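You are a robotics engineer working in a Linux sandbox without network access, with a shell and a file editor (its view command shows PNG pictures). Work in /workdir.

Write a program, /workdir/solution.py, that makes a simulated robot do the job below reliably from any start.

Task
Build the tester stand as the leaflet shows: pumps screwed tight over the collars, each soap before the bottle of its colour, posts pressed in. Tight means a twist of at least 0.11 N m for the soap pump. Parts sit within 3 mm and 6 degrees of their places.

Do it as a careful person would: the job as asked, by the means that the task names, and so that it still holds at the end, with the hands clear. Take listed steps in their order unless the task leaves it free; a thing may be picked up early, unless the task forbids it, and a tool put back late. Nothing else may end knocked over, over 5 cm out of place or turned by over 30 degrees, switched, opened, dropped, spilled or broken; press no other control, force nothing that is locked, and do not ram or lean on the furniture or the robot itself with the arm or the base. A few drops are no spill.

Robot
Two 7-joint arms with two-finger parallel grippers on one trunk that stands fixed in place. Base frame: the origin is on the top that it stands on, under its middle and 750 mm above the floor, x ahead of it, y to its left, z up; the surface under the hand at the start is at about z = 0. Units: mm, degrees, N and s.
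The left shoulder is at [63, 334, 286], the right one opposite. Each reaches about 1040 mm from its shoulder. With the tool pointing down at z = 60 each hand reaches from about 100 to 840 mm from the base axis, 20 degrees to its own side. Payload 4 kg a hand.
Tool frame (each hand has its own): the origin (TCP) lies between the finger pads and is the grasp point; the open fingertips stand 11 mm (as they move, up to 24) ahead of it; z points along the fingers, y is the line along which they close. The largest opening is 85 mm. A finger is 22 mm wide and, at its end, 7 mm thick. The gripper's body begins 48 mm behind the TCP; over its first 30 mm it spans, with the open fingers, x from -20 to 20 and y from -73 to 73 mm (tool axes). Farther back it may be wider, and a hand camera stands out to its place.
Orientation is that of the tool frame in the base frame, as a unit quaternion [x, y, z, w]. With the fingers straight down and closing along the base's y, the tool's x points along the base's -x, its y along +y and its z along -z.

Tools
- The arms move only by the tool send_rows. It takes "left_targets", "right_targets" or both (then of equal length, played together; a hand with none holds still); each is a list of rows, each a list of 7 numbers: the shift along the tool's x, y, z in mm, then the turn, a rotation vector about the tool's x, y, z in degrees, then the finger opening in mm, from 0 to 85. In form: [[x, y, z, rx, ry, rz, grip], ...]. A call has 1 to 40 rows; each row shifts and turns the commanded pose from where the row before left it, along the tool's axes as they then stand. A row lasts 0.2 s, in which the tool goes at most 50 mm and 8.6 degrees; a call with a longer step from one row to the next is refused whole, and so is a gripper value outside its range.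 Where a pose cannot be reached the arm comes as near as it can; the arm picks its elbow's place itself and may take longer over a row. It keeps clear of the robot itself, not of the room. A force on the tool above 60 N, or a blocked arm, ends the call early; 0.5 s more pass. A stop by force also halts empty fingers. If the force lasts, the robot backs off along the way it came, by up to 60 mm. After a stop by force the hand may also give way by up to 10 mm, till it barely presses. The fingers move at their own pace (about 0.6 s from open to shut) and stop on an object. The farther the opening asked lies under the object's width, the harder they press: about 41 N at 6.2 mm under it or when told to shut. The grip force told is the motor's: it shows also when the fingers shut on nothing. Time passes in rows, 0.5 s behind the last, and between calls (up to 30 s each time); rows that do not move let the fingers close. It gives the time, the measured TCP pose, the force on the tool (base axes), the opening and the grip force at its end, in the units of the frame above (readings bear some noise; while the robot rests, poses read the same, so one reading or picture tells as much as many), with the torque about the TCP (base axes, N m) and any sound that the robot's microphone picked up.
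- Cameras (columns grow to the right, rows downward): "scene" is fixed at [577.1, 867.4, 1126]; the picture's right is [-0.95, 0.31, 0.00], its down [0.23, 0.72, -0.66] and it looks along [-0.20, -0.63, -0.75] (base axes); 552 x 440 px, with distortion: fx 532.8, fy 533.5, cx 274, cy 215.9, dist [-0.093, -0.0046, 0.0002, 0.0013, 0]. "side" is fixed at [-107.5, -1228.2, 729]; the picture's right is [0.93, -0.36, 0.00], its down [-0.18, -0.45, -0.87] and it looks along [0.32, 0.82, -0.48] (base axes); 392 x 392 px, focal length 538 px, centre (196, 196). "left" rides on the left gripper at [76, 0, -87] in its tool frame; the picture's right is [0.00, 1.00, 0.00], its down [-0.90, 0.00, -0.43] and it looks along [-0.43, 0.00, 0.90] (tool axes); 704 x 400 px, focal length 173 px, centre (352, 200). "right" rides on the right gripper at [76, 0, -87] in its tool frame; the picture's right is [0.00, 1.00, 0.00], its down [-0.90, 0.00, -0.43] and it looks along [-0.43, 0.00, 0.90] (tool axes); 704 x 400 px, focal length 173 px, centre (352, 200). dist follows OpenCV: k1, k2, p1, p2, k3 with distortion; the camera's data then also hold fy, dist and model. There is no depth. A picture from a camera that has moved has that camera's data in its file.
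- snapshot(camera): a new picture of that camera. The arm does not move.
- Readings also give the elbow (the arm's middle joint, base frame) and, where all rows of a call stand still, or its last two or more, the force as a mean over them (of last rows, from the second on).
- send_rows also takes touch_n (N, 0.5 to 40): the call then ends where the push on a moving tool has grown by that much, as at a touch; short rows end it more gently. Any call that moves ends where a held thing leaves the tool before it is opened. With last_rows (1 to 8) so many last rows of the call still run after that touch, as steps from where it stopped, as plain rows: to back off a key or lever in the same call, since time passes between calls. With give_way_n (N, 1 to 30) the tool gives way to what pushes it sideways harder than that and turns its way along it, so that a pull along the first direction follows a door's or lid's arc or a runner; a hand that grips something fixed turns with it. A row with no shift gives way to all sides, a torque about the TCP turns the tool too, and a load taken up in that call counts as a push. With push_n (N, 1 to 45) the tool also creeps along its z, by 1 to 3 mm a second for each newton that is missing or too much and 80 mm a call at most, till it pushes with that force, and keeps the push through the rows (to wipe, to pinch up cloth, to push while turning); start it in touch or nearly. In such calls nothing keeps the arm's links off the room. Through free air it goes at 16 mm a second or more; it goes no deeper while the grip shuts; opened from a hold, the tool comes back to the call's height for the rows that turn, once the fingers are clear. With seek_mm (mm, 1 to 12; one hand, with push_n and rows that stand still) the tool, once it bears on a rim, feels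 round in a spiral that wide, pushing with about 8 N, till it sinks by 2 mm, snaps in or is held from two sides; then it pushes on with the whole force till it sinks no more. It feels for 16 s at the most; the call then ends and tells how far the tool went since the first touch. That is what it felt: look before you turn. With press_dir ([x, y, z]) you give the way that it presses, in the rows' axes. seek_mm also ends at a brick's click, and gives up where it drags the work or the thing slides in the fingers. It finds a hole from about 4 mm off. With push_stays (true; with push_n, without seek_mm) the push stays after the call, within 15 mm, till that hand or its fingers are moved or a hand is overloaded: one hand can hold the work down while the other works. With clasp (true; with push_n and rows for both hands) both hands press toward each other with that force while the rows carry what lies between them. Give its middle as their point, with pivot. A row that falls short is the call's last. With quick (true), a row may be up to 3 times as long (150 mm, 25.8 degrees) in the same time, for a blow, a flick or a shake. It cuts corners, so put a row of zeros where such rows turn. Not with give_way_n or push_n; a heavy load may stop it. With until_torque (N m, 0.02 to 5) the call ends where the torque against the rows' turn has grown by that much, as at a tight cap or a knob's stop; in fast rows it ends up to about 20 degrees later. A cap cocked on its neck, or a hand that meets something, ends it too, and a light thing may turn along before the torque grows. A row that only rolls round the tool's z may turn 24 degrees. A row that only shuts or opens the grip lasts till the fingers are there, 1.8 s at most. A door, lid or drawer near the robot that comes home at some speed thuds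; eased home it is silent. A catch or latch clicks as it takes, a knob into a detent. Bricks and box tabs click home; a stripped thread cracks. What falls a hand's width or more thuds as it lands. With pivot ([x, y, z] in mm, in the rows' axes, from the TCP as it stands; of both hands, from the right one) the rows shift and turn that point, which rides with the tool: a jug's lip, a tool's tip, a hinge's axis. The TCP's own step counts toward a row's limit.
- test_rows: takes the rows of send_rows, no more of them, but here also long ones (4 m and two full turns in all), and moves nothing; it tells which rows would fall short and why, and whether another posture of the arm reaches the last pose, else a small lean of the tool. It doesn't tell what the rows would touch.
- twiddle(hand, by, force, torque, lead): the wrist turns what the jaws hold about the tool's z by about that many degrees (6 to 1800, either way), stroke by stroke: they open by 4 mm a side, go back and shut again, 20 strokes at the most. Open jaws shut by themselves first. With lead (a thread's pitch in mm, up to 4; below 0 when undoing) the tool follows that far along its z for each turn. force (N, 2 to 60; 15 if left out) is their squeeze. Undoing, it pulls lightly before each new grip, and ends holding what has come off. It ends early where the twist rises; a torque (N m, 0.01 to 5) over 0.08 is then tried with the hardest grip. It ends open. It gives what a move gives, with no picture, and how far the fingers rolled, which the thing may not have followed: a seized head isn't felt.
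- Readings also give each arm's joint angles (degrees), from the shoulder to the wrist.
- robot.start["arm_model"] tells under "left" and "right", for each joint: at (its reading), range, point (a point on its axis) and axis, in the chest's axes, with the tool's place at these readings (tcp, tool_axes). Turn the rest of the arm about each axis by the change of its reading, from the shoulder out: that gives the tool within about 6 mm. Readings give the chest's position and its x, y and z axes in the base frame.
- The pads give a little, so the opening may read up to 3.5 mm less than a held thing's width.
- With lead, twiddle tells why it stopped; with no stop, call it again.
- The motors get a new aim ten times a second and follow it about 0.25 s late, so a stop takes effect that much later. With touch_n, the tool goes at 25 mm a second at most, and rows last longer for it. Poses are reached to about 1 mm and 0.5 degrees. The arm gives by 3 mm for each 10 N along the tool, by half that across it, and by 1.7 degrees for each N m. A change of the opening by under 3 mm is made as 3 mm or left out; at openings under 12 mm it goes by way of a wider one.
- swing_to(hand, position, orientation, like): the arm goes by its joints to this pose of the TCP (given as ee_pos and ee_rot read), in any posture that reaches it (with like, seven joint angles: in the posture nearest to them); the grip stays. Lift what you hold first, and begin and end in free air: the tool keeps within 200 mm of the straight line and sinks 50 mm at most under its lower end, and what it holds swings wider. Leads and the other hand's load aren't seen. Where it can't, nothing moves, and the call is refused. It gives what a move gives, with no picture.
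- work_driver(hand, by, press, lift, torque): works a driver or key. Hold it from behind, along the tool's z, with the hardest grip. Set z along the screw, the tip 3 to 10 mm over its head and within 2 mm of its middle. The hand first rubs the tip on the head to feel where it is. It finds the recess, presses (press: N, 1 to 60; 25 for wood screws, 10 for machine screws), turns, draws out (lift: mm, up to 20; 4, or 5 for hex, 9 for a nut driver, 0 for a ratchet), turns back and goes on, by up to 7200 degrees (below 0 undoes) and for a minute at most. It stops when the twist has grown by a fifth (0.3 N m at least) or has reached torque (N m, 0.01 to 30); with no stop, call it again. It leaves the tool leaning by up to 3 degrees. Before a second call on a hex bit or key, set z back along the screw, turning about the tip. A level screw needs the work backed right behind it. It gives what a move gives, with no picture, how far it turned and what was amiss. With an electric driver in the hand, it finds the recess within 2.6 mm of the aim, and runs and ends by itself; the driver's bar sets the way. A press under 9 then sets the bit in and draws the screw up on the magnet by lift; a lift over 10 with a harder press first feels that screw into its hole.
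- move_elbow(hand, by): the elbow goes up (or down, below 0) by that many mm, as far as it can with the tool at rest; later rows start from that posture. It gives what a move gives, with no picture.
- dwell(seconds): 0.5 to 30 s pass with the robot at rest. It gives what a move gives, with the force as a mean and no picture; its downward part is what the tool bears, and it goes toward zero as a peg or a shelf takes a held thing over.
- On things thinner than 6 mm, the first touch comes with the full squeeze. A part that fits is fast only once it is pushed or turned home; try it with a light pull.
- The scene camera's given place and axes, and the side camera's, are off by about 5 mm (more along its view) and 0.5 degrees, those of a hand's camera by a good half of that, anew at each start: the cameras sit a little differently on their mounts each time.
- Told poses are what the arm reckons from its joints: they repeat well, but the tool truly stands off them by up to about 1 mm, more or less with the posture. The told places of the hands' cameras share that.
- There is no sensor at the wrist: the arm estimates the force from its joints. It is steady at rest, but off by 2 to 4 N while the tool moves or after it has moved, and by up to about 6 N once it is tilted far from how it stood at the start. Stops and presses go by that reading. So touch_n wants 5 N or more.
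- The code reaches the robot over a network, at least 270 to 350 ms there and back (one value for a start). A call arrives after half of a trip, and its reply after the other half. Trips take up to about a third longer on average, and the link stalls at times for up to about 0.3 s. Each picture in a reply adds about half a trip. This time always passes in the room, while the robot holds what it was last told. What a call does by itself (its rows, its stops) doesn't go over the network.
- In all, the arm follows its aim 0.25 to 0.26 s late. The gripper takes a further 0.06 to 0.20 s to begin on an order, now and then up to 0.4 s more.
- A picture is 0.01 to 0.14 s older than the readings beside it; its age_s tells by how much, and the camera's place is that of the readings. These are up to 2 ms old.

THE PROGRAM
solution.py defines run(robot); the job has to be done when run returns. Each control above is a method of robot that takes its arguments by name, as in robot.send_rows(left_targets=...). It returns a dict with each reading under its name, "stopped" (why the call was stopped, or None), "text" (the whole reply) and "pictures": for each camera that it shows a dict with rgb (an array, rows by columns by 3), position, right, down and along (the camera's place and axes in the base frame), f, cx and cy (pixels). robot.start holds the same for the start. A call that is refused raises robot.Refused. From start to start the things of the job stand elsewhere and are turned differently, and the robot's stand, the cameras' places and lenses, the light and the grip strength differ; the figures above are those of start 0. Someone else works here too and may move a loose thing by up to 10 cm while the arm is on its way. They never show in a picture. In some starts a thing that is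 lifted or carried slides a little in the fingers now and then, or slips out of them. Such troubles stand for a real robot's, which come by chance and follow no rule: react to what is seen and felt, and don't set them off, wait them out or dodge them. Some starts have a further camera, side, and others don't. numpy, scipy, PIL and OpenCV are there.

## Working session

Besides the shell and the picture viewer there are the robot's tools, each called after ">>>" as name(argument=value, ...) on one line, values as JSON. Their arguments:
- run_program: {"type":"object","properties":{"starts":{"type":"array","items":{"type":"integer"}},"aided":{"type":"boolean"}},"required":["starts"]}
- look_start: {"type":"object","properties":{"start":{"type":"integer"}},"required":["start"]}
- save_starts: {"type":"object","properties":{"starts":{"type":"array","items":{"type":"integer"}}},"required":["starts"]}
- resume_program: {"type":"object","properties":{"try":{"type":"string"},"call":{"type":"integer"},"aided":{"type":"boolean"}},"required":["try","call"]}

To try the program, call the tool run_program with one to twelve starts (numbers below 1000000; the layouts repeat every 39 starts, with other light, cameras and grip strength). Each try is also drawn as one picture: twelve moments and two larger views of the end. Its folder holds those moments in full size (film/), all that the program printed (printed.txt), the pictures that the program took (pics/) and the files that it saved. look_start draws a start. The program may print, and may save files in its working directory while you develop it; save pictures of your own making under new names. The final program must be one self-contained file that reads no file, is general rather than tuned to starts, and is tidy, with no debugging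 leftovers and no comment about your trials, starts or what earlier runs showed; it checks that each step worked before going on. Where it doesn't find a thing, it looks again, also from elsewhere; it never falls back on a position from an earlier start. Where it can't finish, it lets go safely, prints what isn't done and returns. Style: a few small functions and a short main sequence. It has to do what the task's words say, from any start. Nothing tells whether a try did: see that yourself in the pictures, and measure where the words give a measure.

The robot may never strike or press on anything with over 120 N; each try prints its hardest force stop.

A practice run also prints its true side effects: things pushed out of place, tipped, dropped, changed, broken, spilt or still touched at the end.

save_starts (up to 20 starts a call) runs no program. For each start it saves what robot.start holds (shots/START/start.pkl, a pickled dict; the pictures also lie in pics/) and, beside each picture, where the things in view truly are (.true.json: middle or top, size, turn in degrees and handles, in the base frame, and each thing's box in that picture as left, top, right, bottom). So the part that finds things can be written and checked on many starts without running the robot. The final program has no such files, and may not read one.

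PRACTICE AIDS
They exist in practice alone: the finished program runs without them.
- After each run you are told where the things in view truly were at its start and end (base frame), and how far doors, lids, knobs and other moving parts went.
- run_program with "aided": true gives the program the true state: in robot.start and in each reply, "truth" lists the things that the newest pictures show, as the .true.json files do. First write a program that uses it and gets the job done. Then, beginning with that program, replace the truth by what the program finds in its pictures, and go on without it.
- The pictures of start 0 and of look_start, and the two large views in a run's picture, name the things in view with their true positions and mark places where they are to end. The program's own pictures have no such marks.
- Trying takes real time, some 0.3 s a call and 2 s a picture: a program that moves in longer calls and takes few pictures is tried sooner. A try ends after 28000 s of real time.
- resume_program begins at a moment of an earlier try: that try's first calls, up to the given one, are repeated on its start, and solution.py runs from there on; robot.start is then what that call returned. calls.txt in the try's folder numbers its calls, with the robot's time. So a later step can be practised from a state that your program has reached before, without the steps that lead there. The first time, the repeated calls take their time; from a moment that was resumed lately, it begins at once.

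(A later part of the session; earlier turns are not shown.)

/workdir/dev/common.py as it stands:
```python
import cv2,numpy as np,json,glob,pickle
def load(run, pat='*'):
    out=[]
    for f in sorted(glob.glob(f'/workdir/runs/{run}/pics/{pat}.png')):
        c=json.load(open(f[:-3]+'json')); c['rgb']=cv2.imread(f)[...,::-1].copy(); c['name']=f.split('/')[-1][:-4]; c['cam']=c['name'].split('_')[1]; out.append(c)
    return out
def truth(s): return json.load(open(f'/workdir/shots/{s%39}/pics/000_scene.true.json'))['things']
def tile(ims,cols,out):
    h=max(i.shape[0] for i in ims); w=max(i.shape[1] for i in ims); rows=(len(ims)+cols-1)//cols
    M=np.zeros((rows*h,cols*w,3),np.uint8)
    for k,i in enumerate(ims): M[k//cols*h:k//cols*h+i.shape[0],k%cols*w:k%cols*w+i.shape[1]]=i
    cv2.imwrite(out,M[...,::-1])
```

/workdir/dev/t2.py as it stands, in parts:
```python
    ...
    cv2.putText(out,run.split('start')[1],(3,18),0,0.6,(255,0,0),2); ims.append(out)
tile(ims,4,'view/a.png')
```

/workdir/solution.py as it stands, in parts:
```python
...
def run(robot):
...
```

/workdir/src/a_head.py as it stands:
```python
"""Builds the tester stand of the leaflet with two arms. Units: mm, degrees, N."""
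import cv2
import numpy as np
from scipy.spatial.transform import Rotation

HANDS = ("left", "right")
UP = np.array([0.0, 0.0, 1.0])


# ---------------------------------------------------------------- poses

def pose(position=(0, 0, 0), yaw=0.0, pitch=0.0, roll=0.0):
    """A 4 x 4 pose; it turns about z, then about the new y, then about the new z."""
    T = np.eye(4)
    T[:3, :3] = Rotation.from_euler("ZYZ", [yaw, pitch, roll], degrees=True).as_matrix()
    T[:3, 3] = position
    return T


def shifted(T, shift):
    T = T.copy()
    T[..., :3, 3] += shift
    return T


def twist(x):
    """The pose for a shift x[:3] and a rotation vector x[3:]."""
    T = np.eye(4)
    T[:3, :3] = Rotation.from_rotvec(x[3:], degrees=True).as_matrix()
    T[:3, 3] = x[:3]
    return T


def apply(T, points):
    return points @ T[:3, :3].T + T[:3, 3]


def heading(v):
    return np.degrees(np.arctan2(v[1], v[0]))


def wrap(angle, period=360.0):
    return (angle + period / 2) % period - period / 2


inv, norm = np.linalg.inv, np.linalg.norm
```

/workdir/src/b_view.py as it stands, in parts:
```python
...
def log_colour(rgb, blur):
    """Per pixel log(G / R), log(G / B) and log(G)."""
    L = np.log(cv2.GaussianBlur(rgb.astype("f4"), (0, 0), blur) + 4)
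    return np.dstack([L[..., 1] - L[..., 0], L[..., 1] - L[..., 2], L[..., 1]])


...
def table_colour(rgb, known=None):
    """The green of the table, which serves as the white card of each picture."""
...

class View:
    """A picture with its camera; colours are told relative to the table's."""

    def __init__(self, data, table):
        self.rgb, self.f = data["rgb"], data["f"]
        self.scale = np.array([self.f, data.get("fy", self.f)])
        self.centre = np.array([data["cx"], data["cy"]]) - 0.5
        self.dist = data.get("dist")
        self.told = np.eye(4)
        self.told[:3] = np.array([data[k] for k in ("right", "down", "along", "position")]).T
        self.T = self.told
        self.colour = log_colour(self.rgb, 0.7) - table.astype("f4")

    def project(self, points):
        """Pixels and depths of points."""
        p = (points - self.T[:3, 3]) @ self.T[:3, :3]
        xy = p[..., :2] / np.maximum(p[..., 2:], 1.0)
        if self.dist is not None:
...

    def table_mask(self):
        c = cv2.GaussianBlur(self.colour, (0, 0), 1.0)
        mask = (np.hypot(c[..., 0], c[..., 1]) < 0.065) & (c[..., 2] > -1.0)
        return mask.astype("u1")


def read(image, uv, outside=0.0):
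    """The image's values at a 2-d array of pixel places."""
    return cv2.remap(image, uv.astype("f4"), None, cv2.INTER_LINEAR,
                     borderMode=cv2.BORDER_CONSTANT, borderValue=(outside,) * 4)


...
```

>>> run_program(starts=[0])

```text
start 0: the program ran to its end; ended at 119 s after 78 calls; force stops 0; side effects: none; picture: runs/008_start0/film.png
truly, at the start (base frame, mm): tester stand base middle [328.0, -116.0, 18.0], turned 84.0 degrees; ginger tester bottle middle [191.0, 422.0, 46.0], turned 128.0 degrees; tester collar middle [256.0, 334.0, 5.0], turned -77.0 degrees; soap dish middle [154.0, -68.0, 9.0], turned -102.0 degrees; round ginger soap middle [284.0, -424.0, 11.0], turned 176.0 degrees; lotus tester bottle middle [326.0, 163.0, 46.0], turned -105.0 degrees; tester collar middle [149.0, 81.0, 5.0], turned 65.0 degrees; soap dish middle [336.0, -519.0, 9.0], turned -158.0 degrees; round lotus soap middle [536.0, -341.0, 11.0], turned -17.0 degrees; seaweed tester bottle middle [180.0, 147.0, 46.0], turned 87.0 degrees; tester collar middle [60.0, 194.0, 5.0], turned 10.0 degrees; soap dish middle [233.0, -349.0, 9.0], turned -27.0 degrees; round seaweed soap middle [223.0, -513.0, 11.0], turned -66.0 degrees; scent strip holder middle [421.0, -459.0, 37.0], turned 32.0 degrees; hand care sign middle [465.0, -370.0, 36.0], turned -90.0 degrees; soap pump middle [232.0, 266.0, 12.0], turned -37.0 degrees
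truly, at the end (base frame, mm): tester stand base middle [328.0, -116.0, 18.0], turned 84.0 degrees; ginger tester bottle middle [191.0, 422.0, 46.0], turned 128.0 degrees; tester collar middle [256.0, 334.0, 5.0], turned -77.0 degrees; soap dish middle [154.0, -68.0, 9.0], turned -102.0 degrees; round ginger soap middle [284.0, -424.0, 11.0], turned 176.0 degrees; lotus tester bottle middle [326.0, 163.0, 46.0], turned -105.0 degrees; tester collar middle [149.0, 81.0, 5.0], turned 65.0 degrees; soap dish middle [336.0, -519.0, 9.0], turned -158.0 degrees; round lotus soap middle [536.0, -341.0, 11.0], turned -17.0 degrees; seaweed tester bottle middle [180.0, 147.0, 46.0], turned 87.0 degrees; tester collar middle [60.0, 194.0, 5.0], turned 10.0 degrees; soap dish middle [233.0, -349.0, 9.0], turned -27.0 degrees; round seaweed soap middle [223.0, -513.0, 11.0], turned -66.0 degrees; scent strip holder middle [421.0, -459.0, 37.0], turned 32.0 degrees; hand care sign middle [465.0, -370.0, 36.0], turned -90.0 degrees; soap pump middle [232.0, 266.0, 12.0], turned -37.0 degrees
60 60.0 0.0 91.2
40 40.0 0.1 93.3
20 20.1 0.1 95.4
0 0.0 31.3 97.3
[329.4, -320.5, 39.6] [-0.5, -0.2, 0.0] 99.9
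   [329.7, -320.1, 39.8] [-0.4, -0.2, 0.0]
[330.1, -319.2, 39.5] [-0.8, 0.6, 0.4] 102.4
   [330.0, -319.3, 39.4] [-0.9, 0.6, 0.5]
[329.6, -320.0, 40.6] [-2.1, -0.3, 1.7] 104.9
   [329.6, -320.1, 40.5] [-2.2, -0.3, 1.8]
[330.6, -320.6, 39.3] [-1.8, -1.2, 1.0] 107.4
   [330.6, -320.5, 39.4] [-1.8, -1.3, 1.0]
time_s: 111.6
left_ee_pos: [327.3, 199.2, 330.2]
left_ee_rot: [0.698, 0.695, 0.123, -0.121]
left_wrist_force: [0.1, 0.6, 1.7]
left_wrist_torque: [-0.29, -0.08, 0.03]
left_width: 85.2
left_grip_force: 0.0
left_joint angles: [-11.4, 47.5, -106.6, 96.4, 43.7, 117
[330.7, -320.1, 24.0] [-0.4, -2.1, 1.0]
[330.1, -320.0, 40.2] [-0.9, -1.2, 0.8]
time_s: 115.8
left_ee_pos: [327.3, 199.2, 330.2]
left_ee_rot: [0.698, 0.695, 0.123, -0.121]
left_wrist_force: [0.0, 0.3, 1.7]
left_wrist_torque: [-0.24, -0.08, 0.02]
left_width: 85.2
left_grip_force: 0.2
left_joint angles: [-11.4, 47.5, -106.6, 96.4, 43.7, 117
[330.2, -319.7, 24.1] [-1.2, -0.7, 0.9]
[329.8, -320.0, 40.2] [-0.1, 0.5, 0.6]
```

```bash
cd /workdir
ls runs/008_start0/pics/*.png | xargs -n1 basename | tr '\n' ' '; python3 - <<'E'
import sys; sys.path.insert(0,'dev')
from common import *
ds=[c for c in load('008_start0') if not c['name'].startswith('000')]
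ims=[]
for c in ds[:15]:
    im=cv2.resize(c['rgb'][0:260,212:492],None,fx=1.5,fy=1.5,interpolation=cv2.INTER_CUBIC); cv2.putText(im,c['name'],(3,18),0,0.6,(255,0,0),2); ims.append(im)
im=cv2.resize(ds[16]['rgb'][140:400,212:492],None,fx=1.5,fy=1.5,interpolation=cv2.INTER_CUBIC); ims.append(im)
tile(ims,4,'view/a.png')
E
```

```text
000_left.png 000_right.png 000_scene.png 000_side.png 003_left.png 007_left.png 012_left.png 018_left.png 023_left.png 027_left.png 032_left.png 037_left.png 040_left.png 046_right.png 050_right.png 053_right.png 062_right.png 066_right.png 070_right.png 073_right.png 076_right.png 078_right.png 080_right.png 
```

View /workdir/view/a.png

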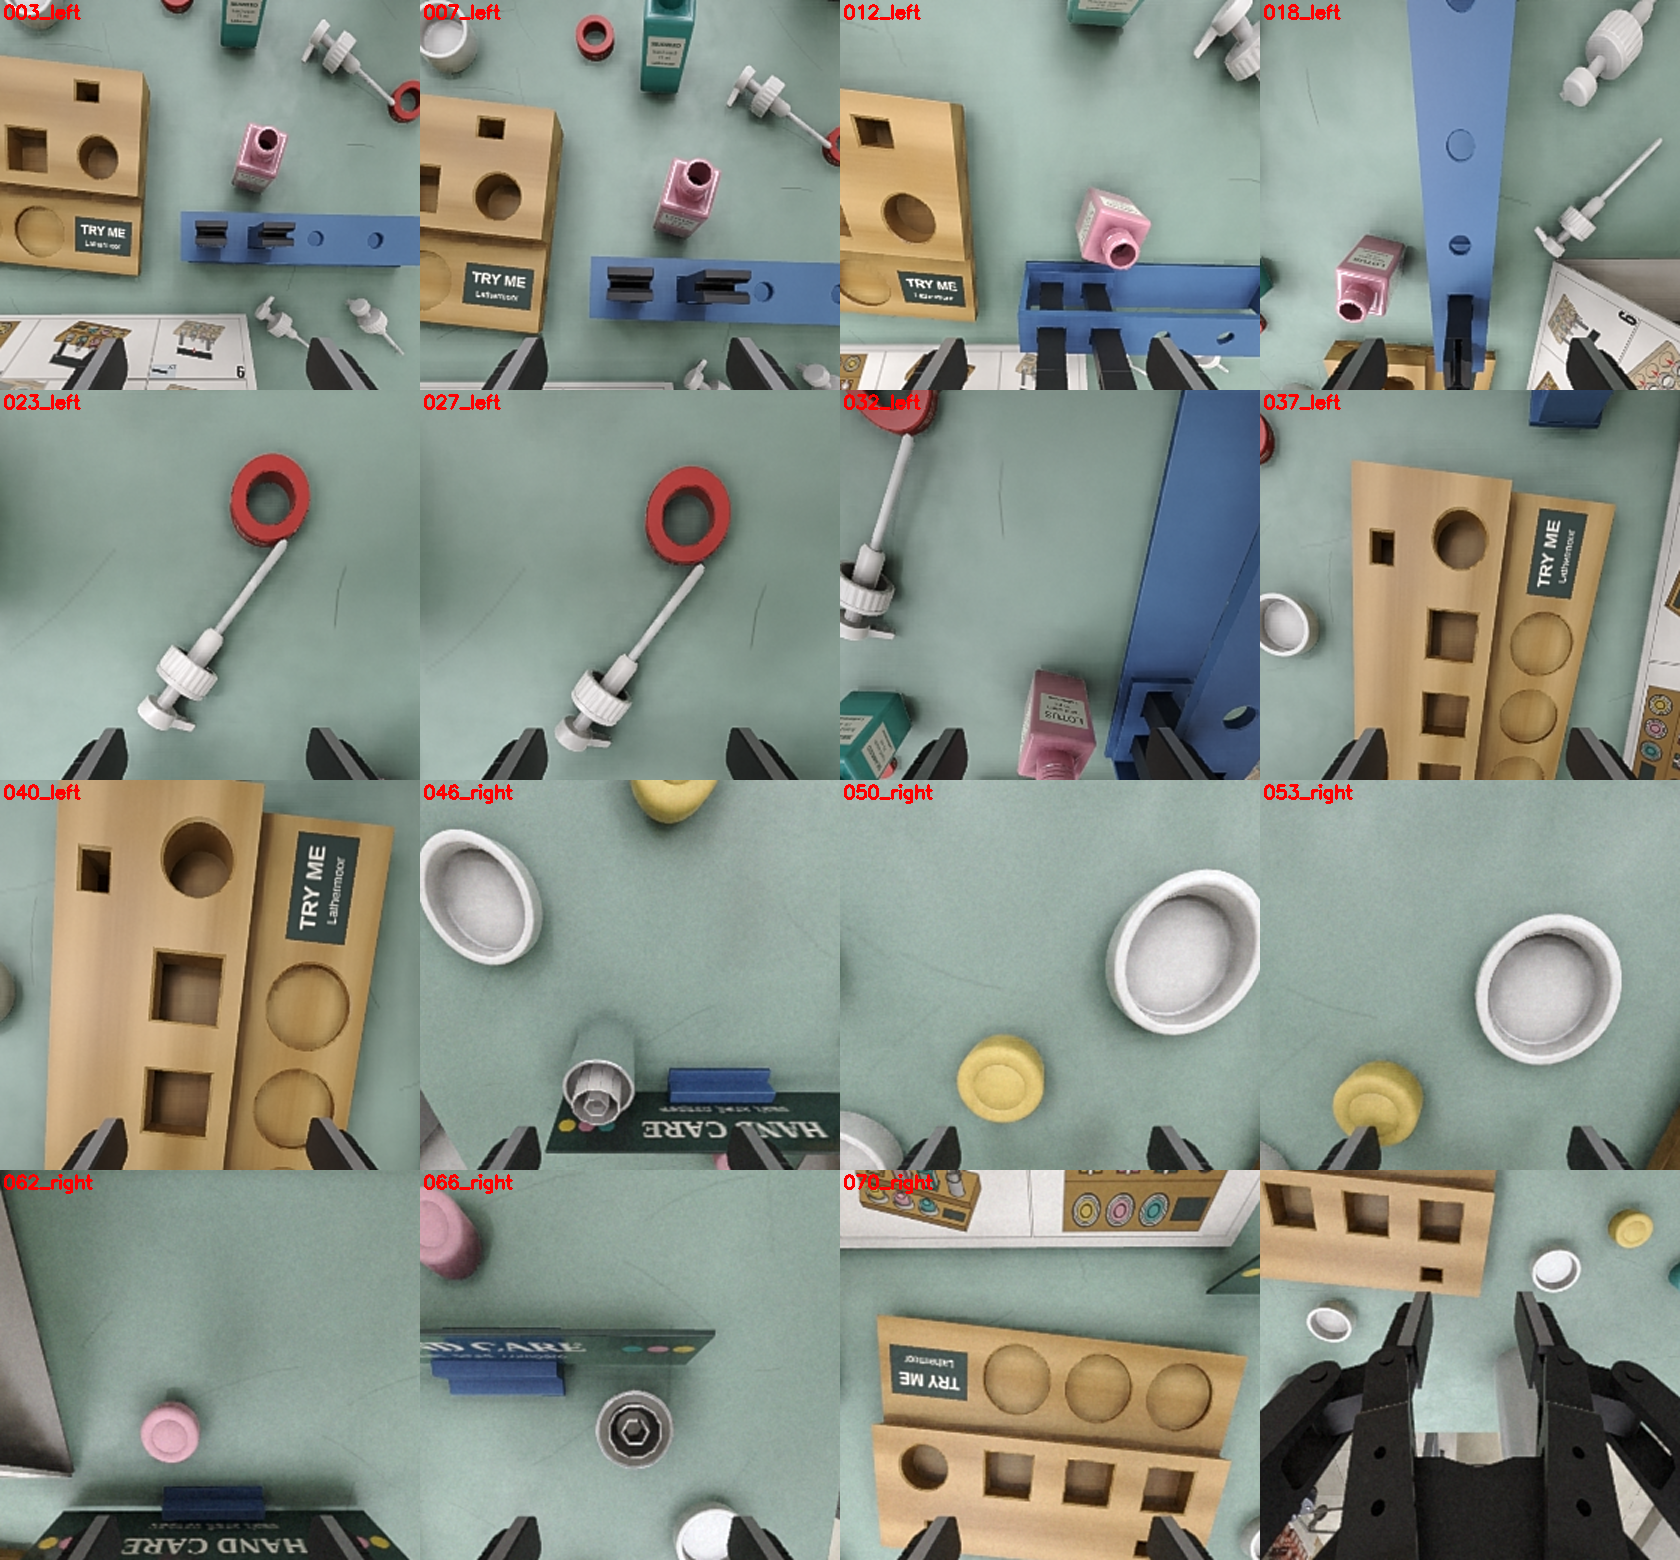

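```bash
cd /workdir
cat > src/c_things.py <<'E'


# ---------------------------------------------------------------- the parts' shapes

def circle(radius, z, x=0.0, y=0.0, n=28):
    a = np.linspace(0, 2 * np.pi, n, endpoint=False)
    return np.c_[x + radius * np.cos(a), y + radius * np.sin(a), np.full(n, z)]


def rectangle(half_x, half_y, z, x=0.0, y=0.0):
    return np.array([[1, 1, 0], [-1, 1, 0], [-1, -1, 0], [1, -1, 0]]) * [half_x, half_y, 0] + [x, y, z]


class Solid:
    """An upright box, or a cylinder where no half_y is given; bevel cuts its upper and lower rim."""

    def __init__(self, z0, z1, half_x, half_y=None, x=0.0, y=0.0, bevel=0.0):
        self.round = half_y is None
        self.centre = np.array([x, y, (z0 + z1) / 2])
        self.half = np.array([half_x, half_y or half_x, (z1 - z0) / 2])
        levels = [(z0, bevel), (z1, bevel)] + [(z0 + bevel, 0), (z1 - bevel, 0)] * (bevel > 0)
        self.corners = np.vstack([circle(half_x - cut, z, x, y) if self.round else
                                  rectangle(half_x - cut, half_y - cut, z, x, y) for z, cut in levels])

    def distance(self, points):
        p = np.abs(points - self.centre)
        if self.round:
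            q = np.stack([np.hypot(p[..., 0], p[..., 1]), p[..., 2]], -1) - self.half[1:]
        else:
            q = p - self.half
        return norm(np.maximum(q, 0), axis=-1) + np.minimum(q.max(-1), 0)

    def blocks(self, eye, points):
        """Whether it stands between the eye and each of the points."""
        half = self.half * ([0.9, 0.9, 1] if self.round else 1) - 0.5
        ray = points - eye + 1e-9
        a, b = (self.centre - half - eye) / ray, (self.centre + half - eye) / ray
        enter, leave = np.minimum(a, b).max(-1), np.maximum(a, b).min(-1)
        return (enter < leave) & (leave > 0) & (enter < 1)


SHAPES = {
    "base": [Solid(0, 16, 155, 102), Solid(0, 36, 155, 58.5, y=43.5)],
    "bottle": [Solid(0, 72, 20, 20, bevel=1.5), Solid(70, 92, 11.5)],
    "collar": [Solid(0, 10, 19)],
    "pump": [Solid(0, 15, 14.5, bevel=0.7), Solid(15, 30, 4.5), Solid(30, 40, 10, bevel=1),
             Solid(33, 39, 8, 3.5, x=15.5), Solid(-20, 0, 6), Solid(-72, -20, 2.5)],
    "dish": [Solid(0, 18, 28, bevel=1)],
    "soap": [Solid(0, 22, 19.5, bevel=2.5)],
    "holder": [Solid(0, 60, 20), Solid(60, 74, 8)],
    "post": [Solid(0, 170, 13, 10)],
    "sign": [Solid(0, 62, 125, 1.5)],
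    "foot": [Solid(0, 22, 35, 20)],
    "rack": [Solid(78, 84, 135, 22), Solid(0, 4, 135, 22), Solid(0, 84, 2, 22, x=133), Solid(0, 84, 2, 22, x=-133)],
}
RIMS = {
    "base": [rectangle(22, 22, 36, x, 19) for x in (-108, -36, 36)]
    + [rectangle(14, 11, 36, x, 79) for x in (-100, 100)]
    + [circle(22, 36, 110, 19), rectangle(34, 20, 16, 113, -62)],
    "bottle": [circle(9, 92)],
    "collar": [circle(12.5, 10)],
    "holder": [circle(19, 60)],
}


class Thing:
    def __init__(self, kind, T, colour=None, solids=None):
        self.kind, self.T, self.colour = kind, T, colour
        self.solids = solids or SHAPES[kind]
        self.corners = np.vstack([solid.corners for solid in self.solids])
        self.middle = (self.corners.min(0) + self.corners.max(0)) / 2
        self.radius = norm(self.corners - self.middle, axis=1).max()

    def __repr__(self):
        return f"{self.colour} {self.kind}"

    @property
    def centre(self):
        return apply(self.T, self.middle)

    def distance(self, points):
        local = apply(inv(self.T), points)
        return np.min([solid.distance(local) for solid in self.solids], axis=0)

    def blocks(self, eye, points):
        back = inv(self.T)
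        return np.any([s.blocks(apply(back, eye), apply(back, points)) for s in self.solids], axis=0)
E
cat > src/d_fit.py <<'E'


# ---------------------------------------------------------------- fitting shapes to edges

def along_loop(view, T, loop):
    """Points every few pixels along a closed line, with its outward normals in the picture."""
    uv, depth = view.project(apply(T, loop))
    if depth.min() < 15:
        return np.zeros((0, 3)), np.zeros((0, 2))
    step = np.roll(uv, -1, 0) - uv
    length = norm(step, axis=1) + 1e-9
    turn = np.sign((uv[:, 0] * step[:, 1] - uv[:, 1] * step[:, 0]).sum())
    ends = np.cumsum(length)
    at = np.arange(0.7, ends[-1], np.clip(ends[-1] / 70, 2.0, 7.0))
    i = np.searchsorted(ends, at)
    rest = ((ends[i] - at) / length[i])[:, None]
    points = rest * loop[i] + (1 - rest) * np.roll(loop, -1, 0)[i]
    return points, turn * step[i, ::-1] * [1, -1] / length[i, None]


def outline(thing, view, others):
    """The visible silhouette and rims: points in the thing's frame, normals, and which are rims."""
    shape = np.zeros(view.rgb.shape[:2], "u1")
    lines = []
    for solid in thing.solids:
        uv, depth = view.project(apply(thing.T, solid.corners))
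        if depth.min() > 15:
            hull = cv2.convexHull(uv.astype("f4"), returnPoints=False)[:, 0]
            cv2.fillConvexPoly(shape, np.int32(uv[hull] * 8), 1, shift=3)
            lines.append((*along_loop(view, thing.T, solid.corners[hull]), False))
    lines += [(*along_loop(view, thing.T, rim), True) for rim in RIMS.get(thing.kind, [])]
    points = np.vstack([line[0] for line in lines] + [np.zeros((1, 3))])
    normals = np.vstack([line[1] for line in lines] + [np.zeros((1, 2))])
    rim = np.concatenate([np.full(len(line[0]), line[2]) for line in lines] + [[False]])
    world, eye = apply(thing.T, points), view.T[:3, 3]
    uv = view.project(world)[0]
    keep = np.where(rim, ~thing.blocks(eye, world), read(shape, (uv + 2 * normals)[None])[0] == 0)
    keep &= normals.any(1) & (read(view.inside if thing is view.held else view.free, uv[None])[0] > 0.9)
    for other in others:
        ray = thing.centre - eye
        aside = norm(np.cross(other.centre - eye, ray)) / norm(ray)
        if other is not thing and aside < other.radius + thing.radius:
            keep &= ~other.blocks(eye, world)
    return points[keep], normals[keep], rim[keep]


def find_edges(thing, view, others, reach):
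    """The outline's points and normals, and for each the pixel and strength of the edge next to it."""
    points, normals, rim = outline(thing, view, others)
    if len(points) < 4:
        return points[:0], normals[:0], normals[:0], np.zeros(0)
    uv = view.project(apply(thing.T, points))[0]
    s = np.arange(-reach - 3, reach + 3.1, 0.5)
    lines = uv[:, None] + s[:, None] * normals[:, None]
    side = (normals[:, ::-1] * [1, -1])[:, None]
    profile = sum(read(view.shade, lines + k * side) for k in (-0.8, 0, 0.8)) / 3
    slope = gaussian_filter1d(profile, 1.5, axis=1, order=1)
    own = read(view.likeness(thing.colour), lines)
    leaves = np.clip(np.roll(own, 4, 1) - np.roll(own, -4, 1), 0, 1)
    strength = norm(slope, axis=2)
    fitting = np.where(rim[:, None], slope.sum(2) > 0, leaves)
    peak = (strength >= np.roll(strength, 1, 1)) & (strength > np.roll(strength, -1, 1)) & (np.abs(s) <= reach)
    score = peak * np.sqrt(strength) * (0.05 + fitting) * np.exp(-0.5 * (s / reach) ** 2)
    row, best = np.arange(len(uv)), score.argmax(1).clip(1, len(s) - 2)
    a, b, c = (strength[row, best + k] for k in (-1, 0, 1))
    offset = s[best] + 0.25 * np.clip((c - a) / (2 * b - a - c + 1e-9), -1, 1)
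    weight = np.minimum(b / 0.025, 1) * np.minimum(0.1 + 2 * fitting[row, best], 1) * (score[row, best] > 0)
    return points, normals, uv + offset[:, None] * normals, weight


def align(pairs, others, place, sigma, reaches):
    """Finds the values x for place(x) at which the (thing, view) pairs show their edges best.

    sigma tells how far each value may be off. Returns the share of the outline that was matched.
    """
    sigma = np.array(sigma, float)
    x = np.zeros(len(sigma))
    for reach in reaches:
        place(x * sigma)
        edges = [(t, v, *find_edges(t, v, others, reach)) for t, v in pairs]
        weight = np.concatenate([e[5] for e in edges])
        if len(weight) < 10:
            return 0.0

        def miss(y):
            place(y * sigma)
            return np.concatenate([((v.project(apply(t.T, points))[0] - found) * normals).sum(1)
                                   for t, v, points, normals, found, _ in edges])

        start = miss(x)
        J = np.array([(miss(x + 1e-3 * e) - start) / 1e-3 if wide else 0 * start
                      for e, wide in zip(np.eye(len(x)), sigma)]).T
        step, left = 0 * x, start
        for tolerance in np.geomspace(reach, max(reach / 5, 0.5), 6):
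            w = weight / (1 + (left / tolerance) ** 2) ** 2
            step = -np.linalg.solve(J.T @ (J * w[:, None]) + np.eye(len(x)), J.T @ (w * start) + x)
            left = start + J @ step
        x = x + step
    place(x * sigma)
    return float(np.mean(weight * (np.abs(left) < 1.0)))


def refine(thing, views, others, sigma, reaches=(6, 4, 2, 2), frame=None):
    """Moves the thing onto its edges; sigma is for shifts and turns in the given frame."""
    frame = pose(thing.T[:3, 3]) if frame is None else frame
    local = inv(frame) @ thing.T

    def place(x):
        thing.T = frame @ twist(x) @ local

    return align([(thing, view) for view in views], others, place, sigma, reaches)
E
python3 - <<'E'
s=open('/workdir/src/a_head.py').read()
s=s.replace("from scipy.spatial.transform","from scipy.ndimage import gaussian_filter1d\nfrom scipy.spatial.transform")
open('/workdir/src/a_head.py','w').write(s)
s=open('/workdir/src/b_view.py').read()
s=s.replace('''class View:''','''HUES = {  # hue, its tolerance, least saturation
    "wood": (113, 16, 0.22), "yellow": (101, 11, 0.3), "red": (178, 14, 0.3), "pink": (-161, 17, 0.13),
    "teal": (-1, 16, 0.3), "blue": (-48, 20, 0.25),
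}


def ramp(x, low, high):
    return np.clip((x - low) / (high - low), 0, 1)


class View:''')
s=s.replace('''        self.colour = log_colour(self.rgb, 0.7) - table.astype("f4")
''','''        self.colour = log_colour(self.rgb, 0.7) - table.astype("f4")
        self.shade = self.rgb.astype("f4") / np.float32(np.exp(table[2]))
        self.inside = np.pad(np.ones(np.array(self.rgb.shape[:2]) - 8, "f4"), 4)
        self.free = self.inside.copy()
        self.held, self.maps = None, {}
''')
s=s.replace('''    def table_mask(self):''','''    def likeness(self, colour):
        """Per pixel, from 0 to 1, how well it has this colour."""
        if colour not in self.maps:
            a, b, light = self.colour[..., 0] + 0.14, self.colour[..., 1] + 0.05, self.colour[..., 2]
            saturation = np.hypot(a, b)
            if colour in HUES:
                hue, tolerance, least = HUES[colour]
                off = np.abs(wrap(np.degrees(np.arctan2(b, a)) - hue))
                like = ramp(off, 1.3 * tolerance, 0.7 * tolerance) * ramp(saturation, 0.7 * least, 1.1 * least)
                like *= ramp(light, -2.0, -1.6)
            elif colour == "white":
                like = ramp(a, 0.1, 0.05) * ramp(saturation, 0.16, 0.11) * ramp(light, -0.9, -0.5)
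            elif colour == "steel":
                like = ramp(a, 0.1, 0.05) * ramp(saturation, 0.2, 0.13)
            elif colour == "black":
                like = ramp(light, -0.6, -1.0) * ramp(saturation, 0.32, 0.22)
            else:
                like = ramp(light, -0.3, -0.6) * ramp(b, -0.15, -0.08) * ramp(saturation, 0.5, 0.4)
            self.maps[colour] = like.astype("f4")
        return self.maps[colour]

    def table_mask(self):''')
open('/workdir/src/b_view.py','w').write(s)
E
cat >> dev/common.py <<'E'
def draw(v,things,others=(),S=4,crop=None,edges=False,G=None):
    im=cv2.resize(v.rgb,None,fx=S,fy=S,interpolation=cv2.INTER_CUBIC); allp=[]
    for t in things:
        P,N,rim=G['outline'](t,v,others)
        uv=v.project(G['apply'](t.T,P))[0]; allp+=list(uv)
        for p in uv: cv2.circle(im,tuple(np.int32((p+.5)*S*8-4)),8,(255,0,255) if t.colour not in('pink','red') else (0,0,255),-1,shift=3)
    if crop and allp:
        c=(np.min(allp,0)+np.max(allp,0))/2*S; h=crop//2; x,y=int(np.clip(c[0],h,im.shape[1]-h)),int(np.clip(c[1],h,im.shape[0]-h)); im=im[y-h:y+h,x-h:x+h]
    return im.copy()
E
cat > dev/dims.py <<'E'
import sys; sys.path.insert(0,'dev')
from common import *
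for f in ('a_head','b_view','c_things','d_fit'): exec(open(f'src/{f}.py').read())
np.set_printoptions(precision=2,suppress=True,linewidth=150)
V={}
for run in('004_start0','008_start0','007_start0'):
    for c in load(run):
        if c['cam'] in HANDS and not c['name'].startswith('000'):
            v=View(c,table_colour(c['rgb'],np.array([.13,.06,5.]))); v.free[222:]=0; v.cam=c['cam']; V[run[2]+':'+c['name'][:3]+c['cam'][0]]=v
for k in ['8:073r','8:076r','8:078r','8:080r']+[k for k in V if k[0]=='4' and int(k[2:5])<35]: V.pop(k)
base=Thing('base',pose([328,-116,0],84),'wood')
def sees(t,far,cam=None):
    return [v for v in V.values() if cam in(None,v.cam) and norm(v.T[:3,3]-t.centre)<far and len(outline(t,v,[])[0])>25]
def calib():
    vs=sees(base,520); T0=base.T.copy(); C0={id(v):v.T.copy() for v in V.values()}
    def place(x):
        base.T=T0@twist([x[0],x[1],0,0,0,x[2]])
        for v in V.values(): v.T=C0[id(v)]@twist(x[3:9] if v.cam=='left' else x[9:15])
    q=align([(base,v) for v in vs],[],place,[5,5,2]+[4,4,4,.5,.5,.5]*2,(6,4,3,2,2))
    print('calib',len(vs),q,base.T[:3,3],heading(base.T[:,0]))
    for h in HANDS:
        v=[v for v in vs if v.cam==h][0]; D=inv(v.told)@v.T; print(h,D[:3,3],Rotation.from_matrix(D[:3,:3]).as_rotvec(degrees=True))
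def rimfit(t,k,vs,sig=(2,2,0,2,2)):
    r0=RIMS[t.kind][k]; c=r0.mean(0); h=np.abs(r0-c).max(0); keep=RIMS[t.kind]; RIMS['tmp']=[r0-c]
    u=Thing('tmp',t.T@pose(c),t.colour,[Solid(-1000,-999,.1)]); 
    def place(x): u.T=t.T@pose(c+x[:3])@np.diag([1+x[3]/h[0],1+x[4]/h[1],1,1])
    q=align([(u,v) for v in vs],[],place,sig,(4,3,2,1.5)); D=inv(t.T)@u.T
    print(' rim',k,'c',D[:3,3],'half',h[:2]*np.diag(D)[:2],round(q,2))
if __name__=='__main__':
    for i in range(2): calib()
    vs=sees(base,330)
    for k in range(7): rimfit(base,k,vs,(2,2,3,2,2))
    tile([draw(V[k],[base],S=3,crop=800,G=globals()) for k in('4:038l','8:040l','8:070r','4:073r')],2,'view/a.png')
E
python3 dev/dims.py
```

```text
calib 25 0.5295958518981934 [ 327.4 -115.5    0. ] 83.92657633306474
left [-4.06  0.33 -1.69] [-0.52  0.13  0.2 ]
right [-2.57  0.61  2.02] [0.24 0.27 0.1 ]
calib 25 0.5726234316825867 [ 327.45 -115.5     0.  ] 83.95030391741143
left [-4.08  0.33 -1.65] [-0.52  0.13  0.2 ]
right [-3.06 -1.83  5.5 ] [-0.16  0.11  0.16]
 rim 0 c [-106.8    19.74   35.47] half [20.54 21.39] 0.82
 rim 1 c [-35.14  19.8   34.84] half [20.75 21.43] 0.88
 rim 2 c [37.11 19.86 34.71] half [20.9  21.46] 0.9
 rim 3 c [-101.57   80.18   34.39] half [11.46  9.6 ] 0.91
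 rim 4 c [99.34 79.05 37.19] half [12.37  9.53] 0.86
 rim 5 c [110.65  18.67  35.74] half [20.72 20.74] 0.94
 rim 6 c [112.18 -61.28  20.02] half [32.79 19.76] 1.0
```

View /workdir/view/a.png

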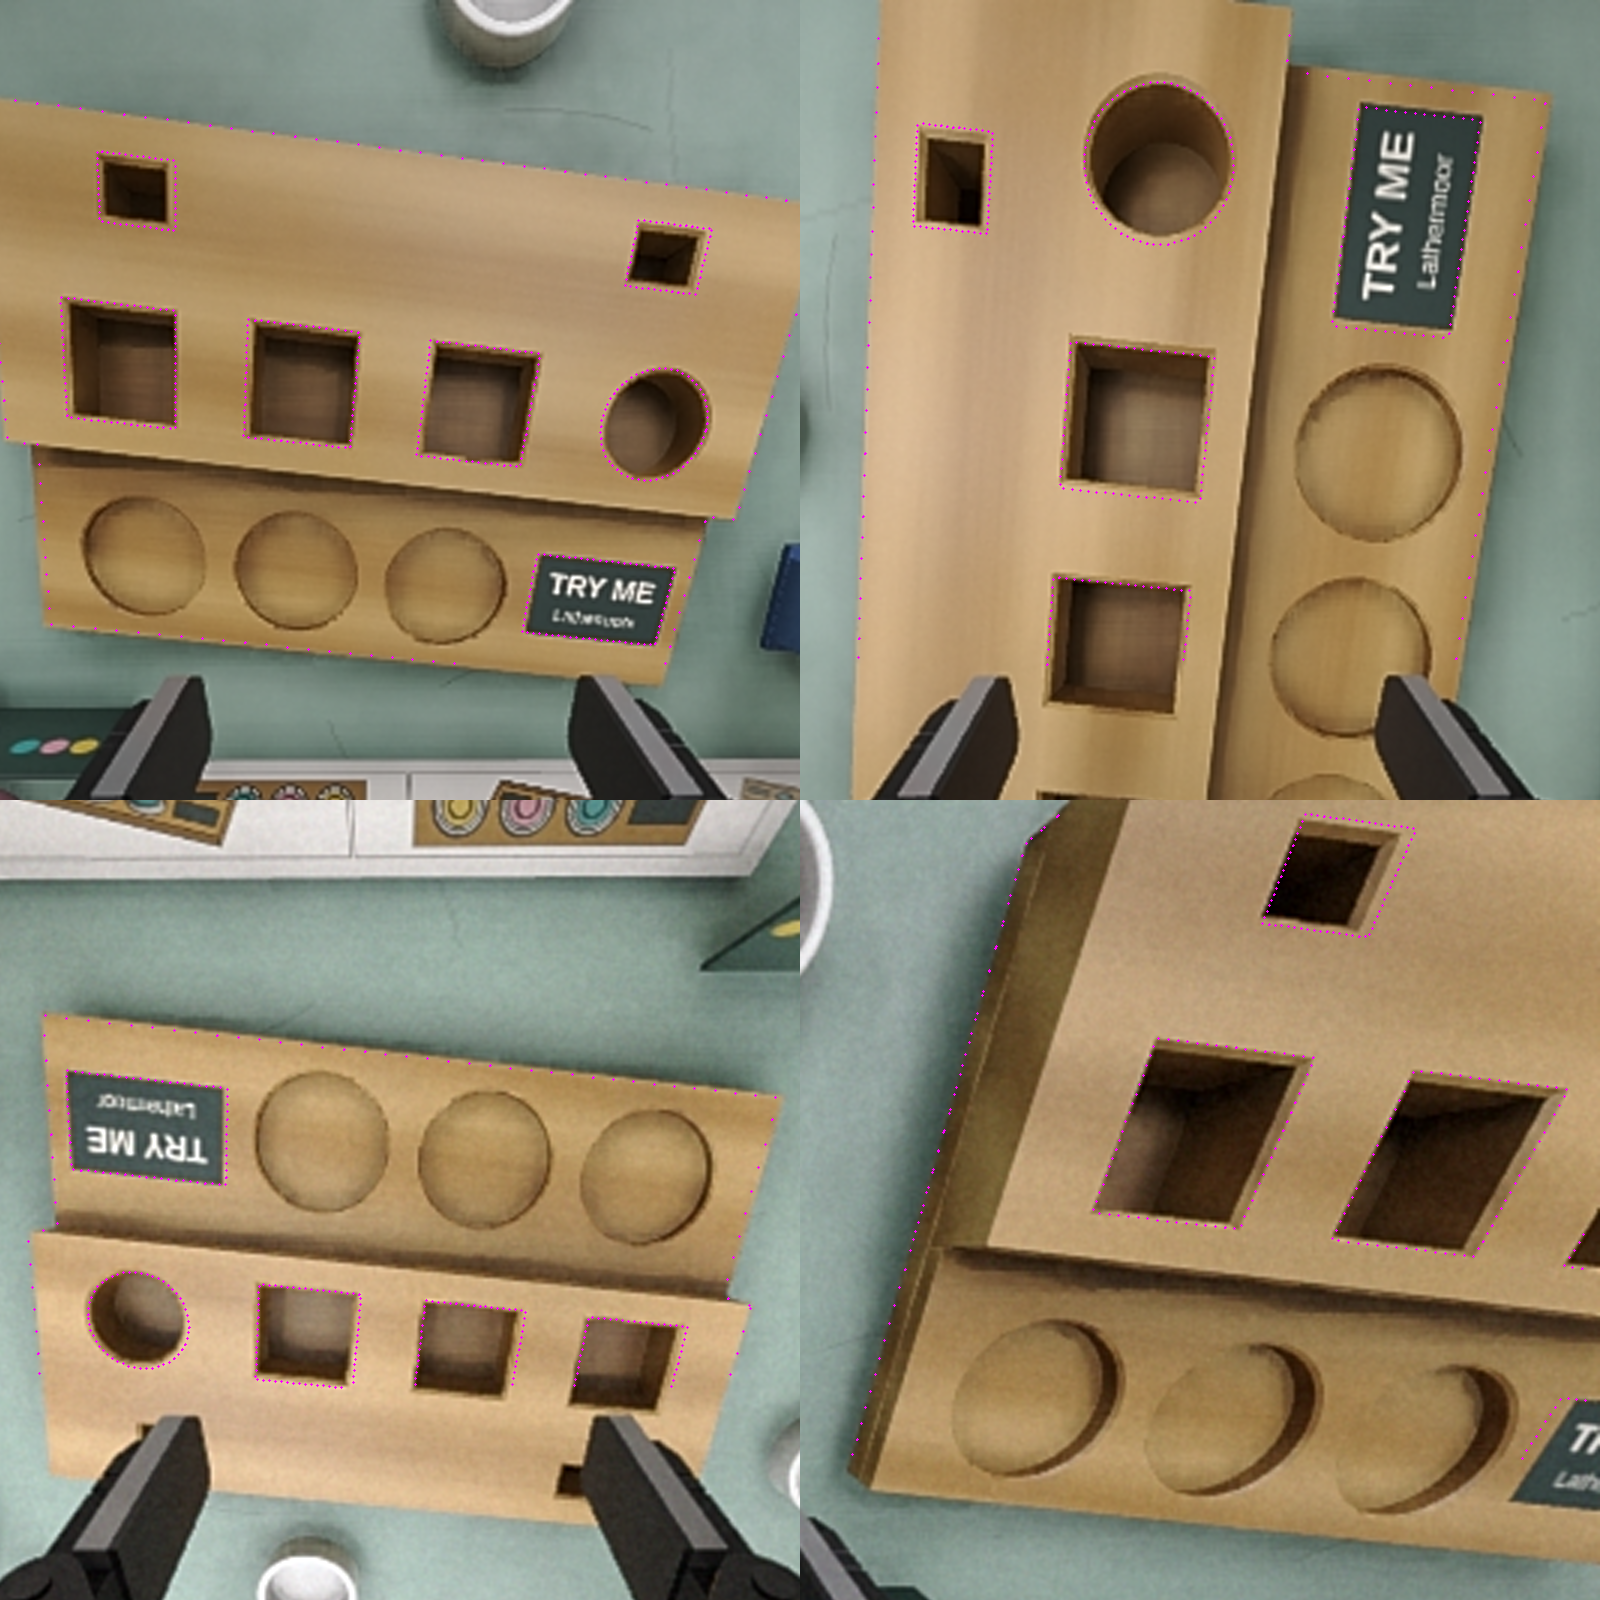

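```bash
cd /workdir; python3 - <<'E'
s=open('/workdir/src/c_things.py').read()
s=s.replace("Solid(0, 16, 155, 102)","Solid(0, 20, 155, 102)")
s=s.replace('''[rectangle(22, 22, 36, x, 19) for x in (-108, -36, 36)]
    + [rectangle(14, 11, 36, x, 79) for x in (-100, 100)]
    + [circle(22, 36, 110, 19), rectangle(34, 20, 16, 113, -62)],''','''[rectangle(21, 21, 34, x, 20) for x in (-107, -35, 37)]
    + [rectangle(12, 9, 34, x, 80) for x in (-100, 100)]
    + [circle(21, 34, 111, 20), rectangle(33, 20, 20.3, 112, -61)],''')
open('/workdir/src/c_things.py','w').write(s)
E
cat > dev/dims2.py <<'E'
exec(open('dev/dims.py').read().split("if __name__")[0])
for i in range(3): calib()
vs=sees(base,330)
for k in range(7): rimfit(base,k,vs,(2,2,3,2,2))
RIMS['base']+=[circle(29,19,x,-62) for x in (-107,-35,37)]
for k in range(7,10): rimfit(base,k,vs,(2,2,0,2,2))
pickle.dump({k:v.T for k,v in V.items()},open('dev/cal0.pkl','wb'))
S=5; X,Y=np.meshgrid(np.arange(-160,160,1/S),np.arange(107,-107,-1/S)); Z=np.where(Y>-15,36,20)
P=apply(base.T,np.dstack([X,Y,Z])); acc=0;n=0
for v in vs:
    uv=v.project(P)[0]; w=read(v.free,uv)*(150/norm(P-v.T[:3,3],axis=-1))**6; acc=acc+read(v.shade,uv)*w[...,None]; n=n+w
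im=np.clip(acc/(n[...,None]+1e-9)*170,0,255).astype('u1')
for x in range(-150,151,10):
    for y in range(-100,101,10): cv2.circle(im,(int((x+160)*S),int((107-y)*S)),2 if x%50==0 and y%50==0 else 1,(0,0,255),-1)
tile([im],1,'view/a.png')
E
python3 dev/dims2.py
```

```text
calib 25 0.8807331919670105 [ 327.21 -116.37    0.  ] 83.98351088612603
left [-3.52 -0.31 -1.42] [-0.57  0.05  0.14]
right [-5.22 -1.88  5.61] [-0.29  0.39  0.1 ]
calib 25 0.8815752863883972 [ 327.2  -116.39    0.  ] 83.98512207383104
left [-3.54 -0.35 -1.43] [-0.58  0.05  0.14]
right [-5.3  -1.9   5.66] [-0.29  0.4   0.11]
calib 25 0.8819236755371094 [ 327.2  -116.39    0.  ] 83.98514748737378
left [-3.54 -0.35 -1.43] [-0.58  0.05  0.14]
right [-5.3  -1.9   5.65] [-0.29  0.4   0.11]
 rim 0 c [-105.9    19.07   35.1 ] half [20.55 20.41] 0.85
 rim 1 c [-34.13  19.09  34.43] half [20.75 20.53] 0.85
 rim 2 c [38.24 19.89 34.07] half [20.89 21.47] 0.88
 rim 3 c [-100.55   79.34   33.99] half [11.54  8.46] 0.94
 rim 4 c [99.75 78.78 34.83] half [11.3   8.43] 0.88
 rim 5 c [111.93  18.85  34.87] half [20.71 20.83] 0.91
 rim 6 c [113.16 -61.16  20.01] half [32.71 19.74] 1.0
 rim 7 c [-105.49  -62.52   19.  ] half [29.11 29.32] 0.86
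 rim 8 c [-33.37 -62.77  19.  ] half [29.29 29.41] 0.9
 rim 9 c [ 38.26 -62.67  19.  ] half [29.64 29.28] 0.97
```

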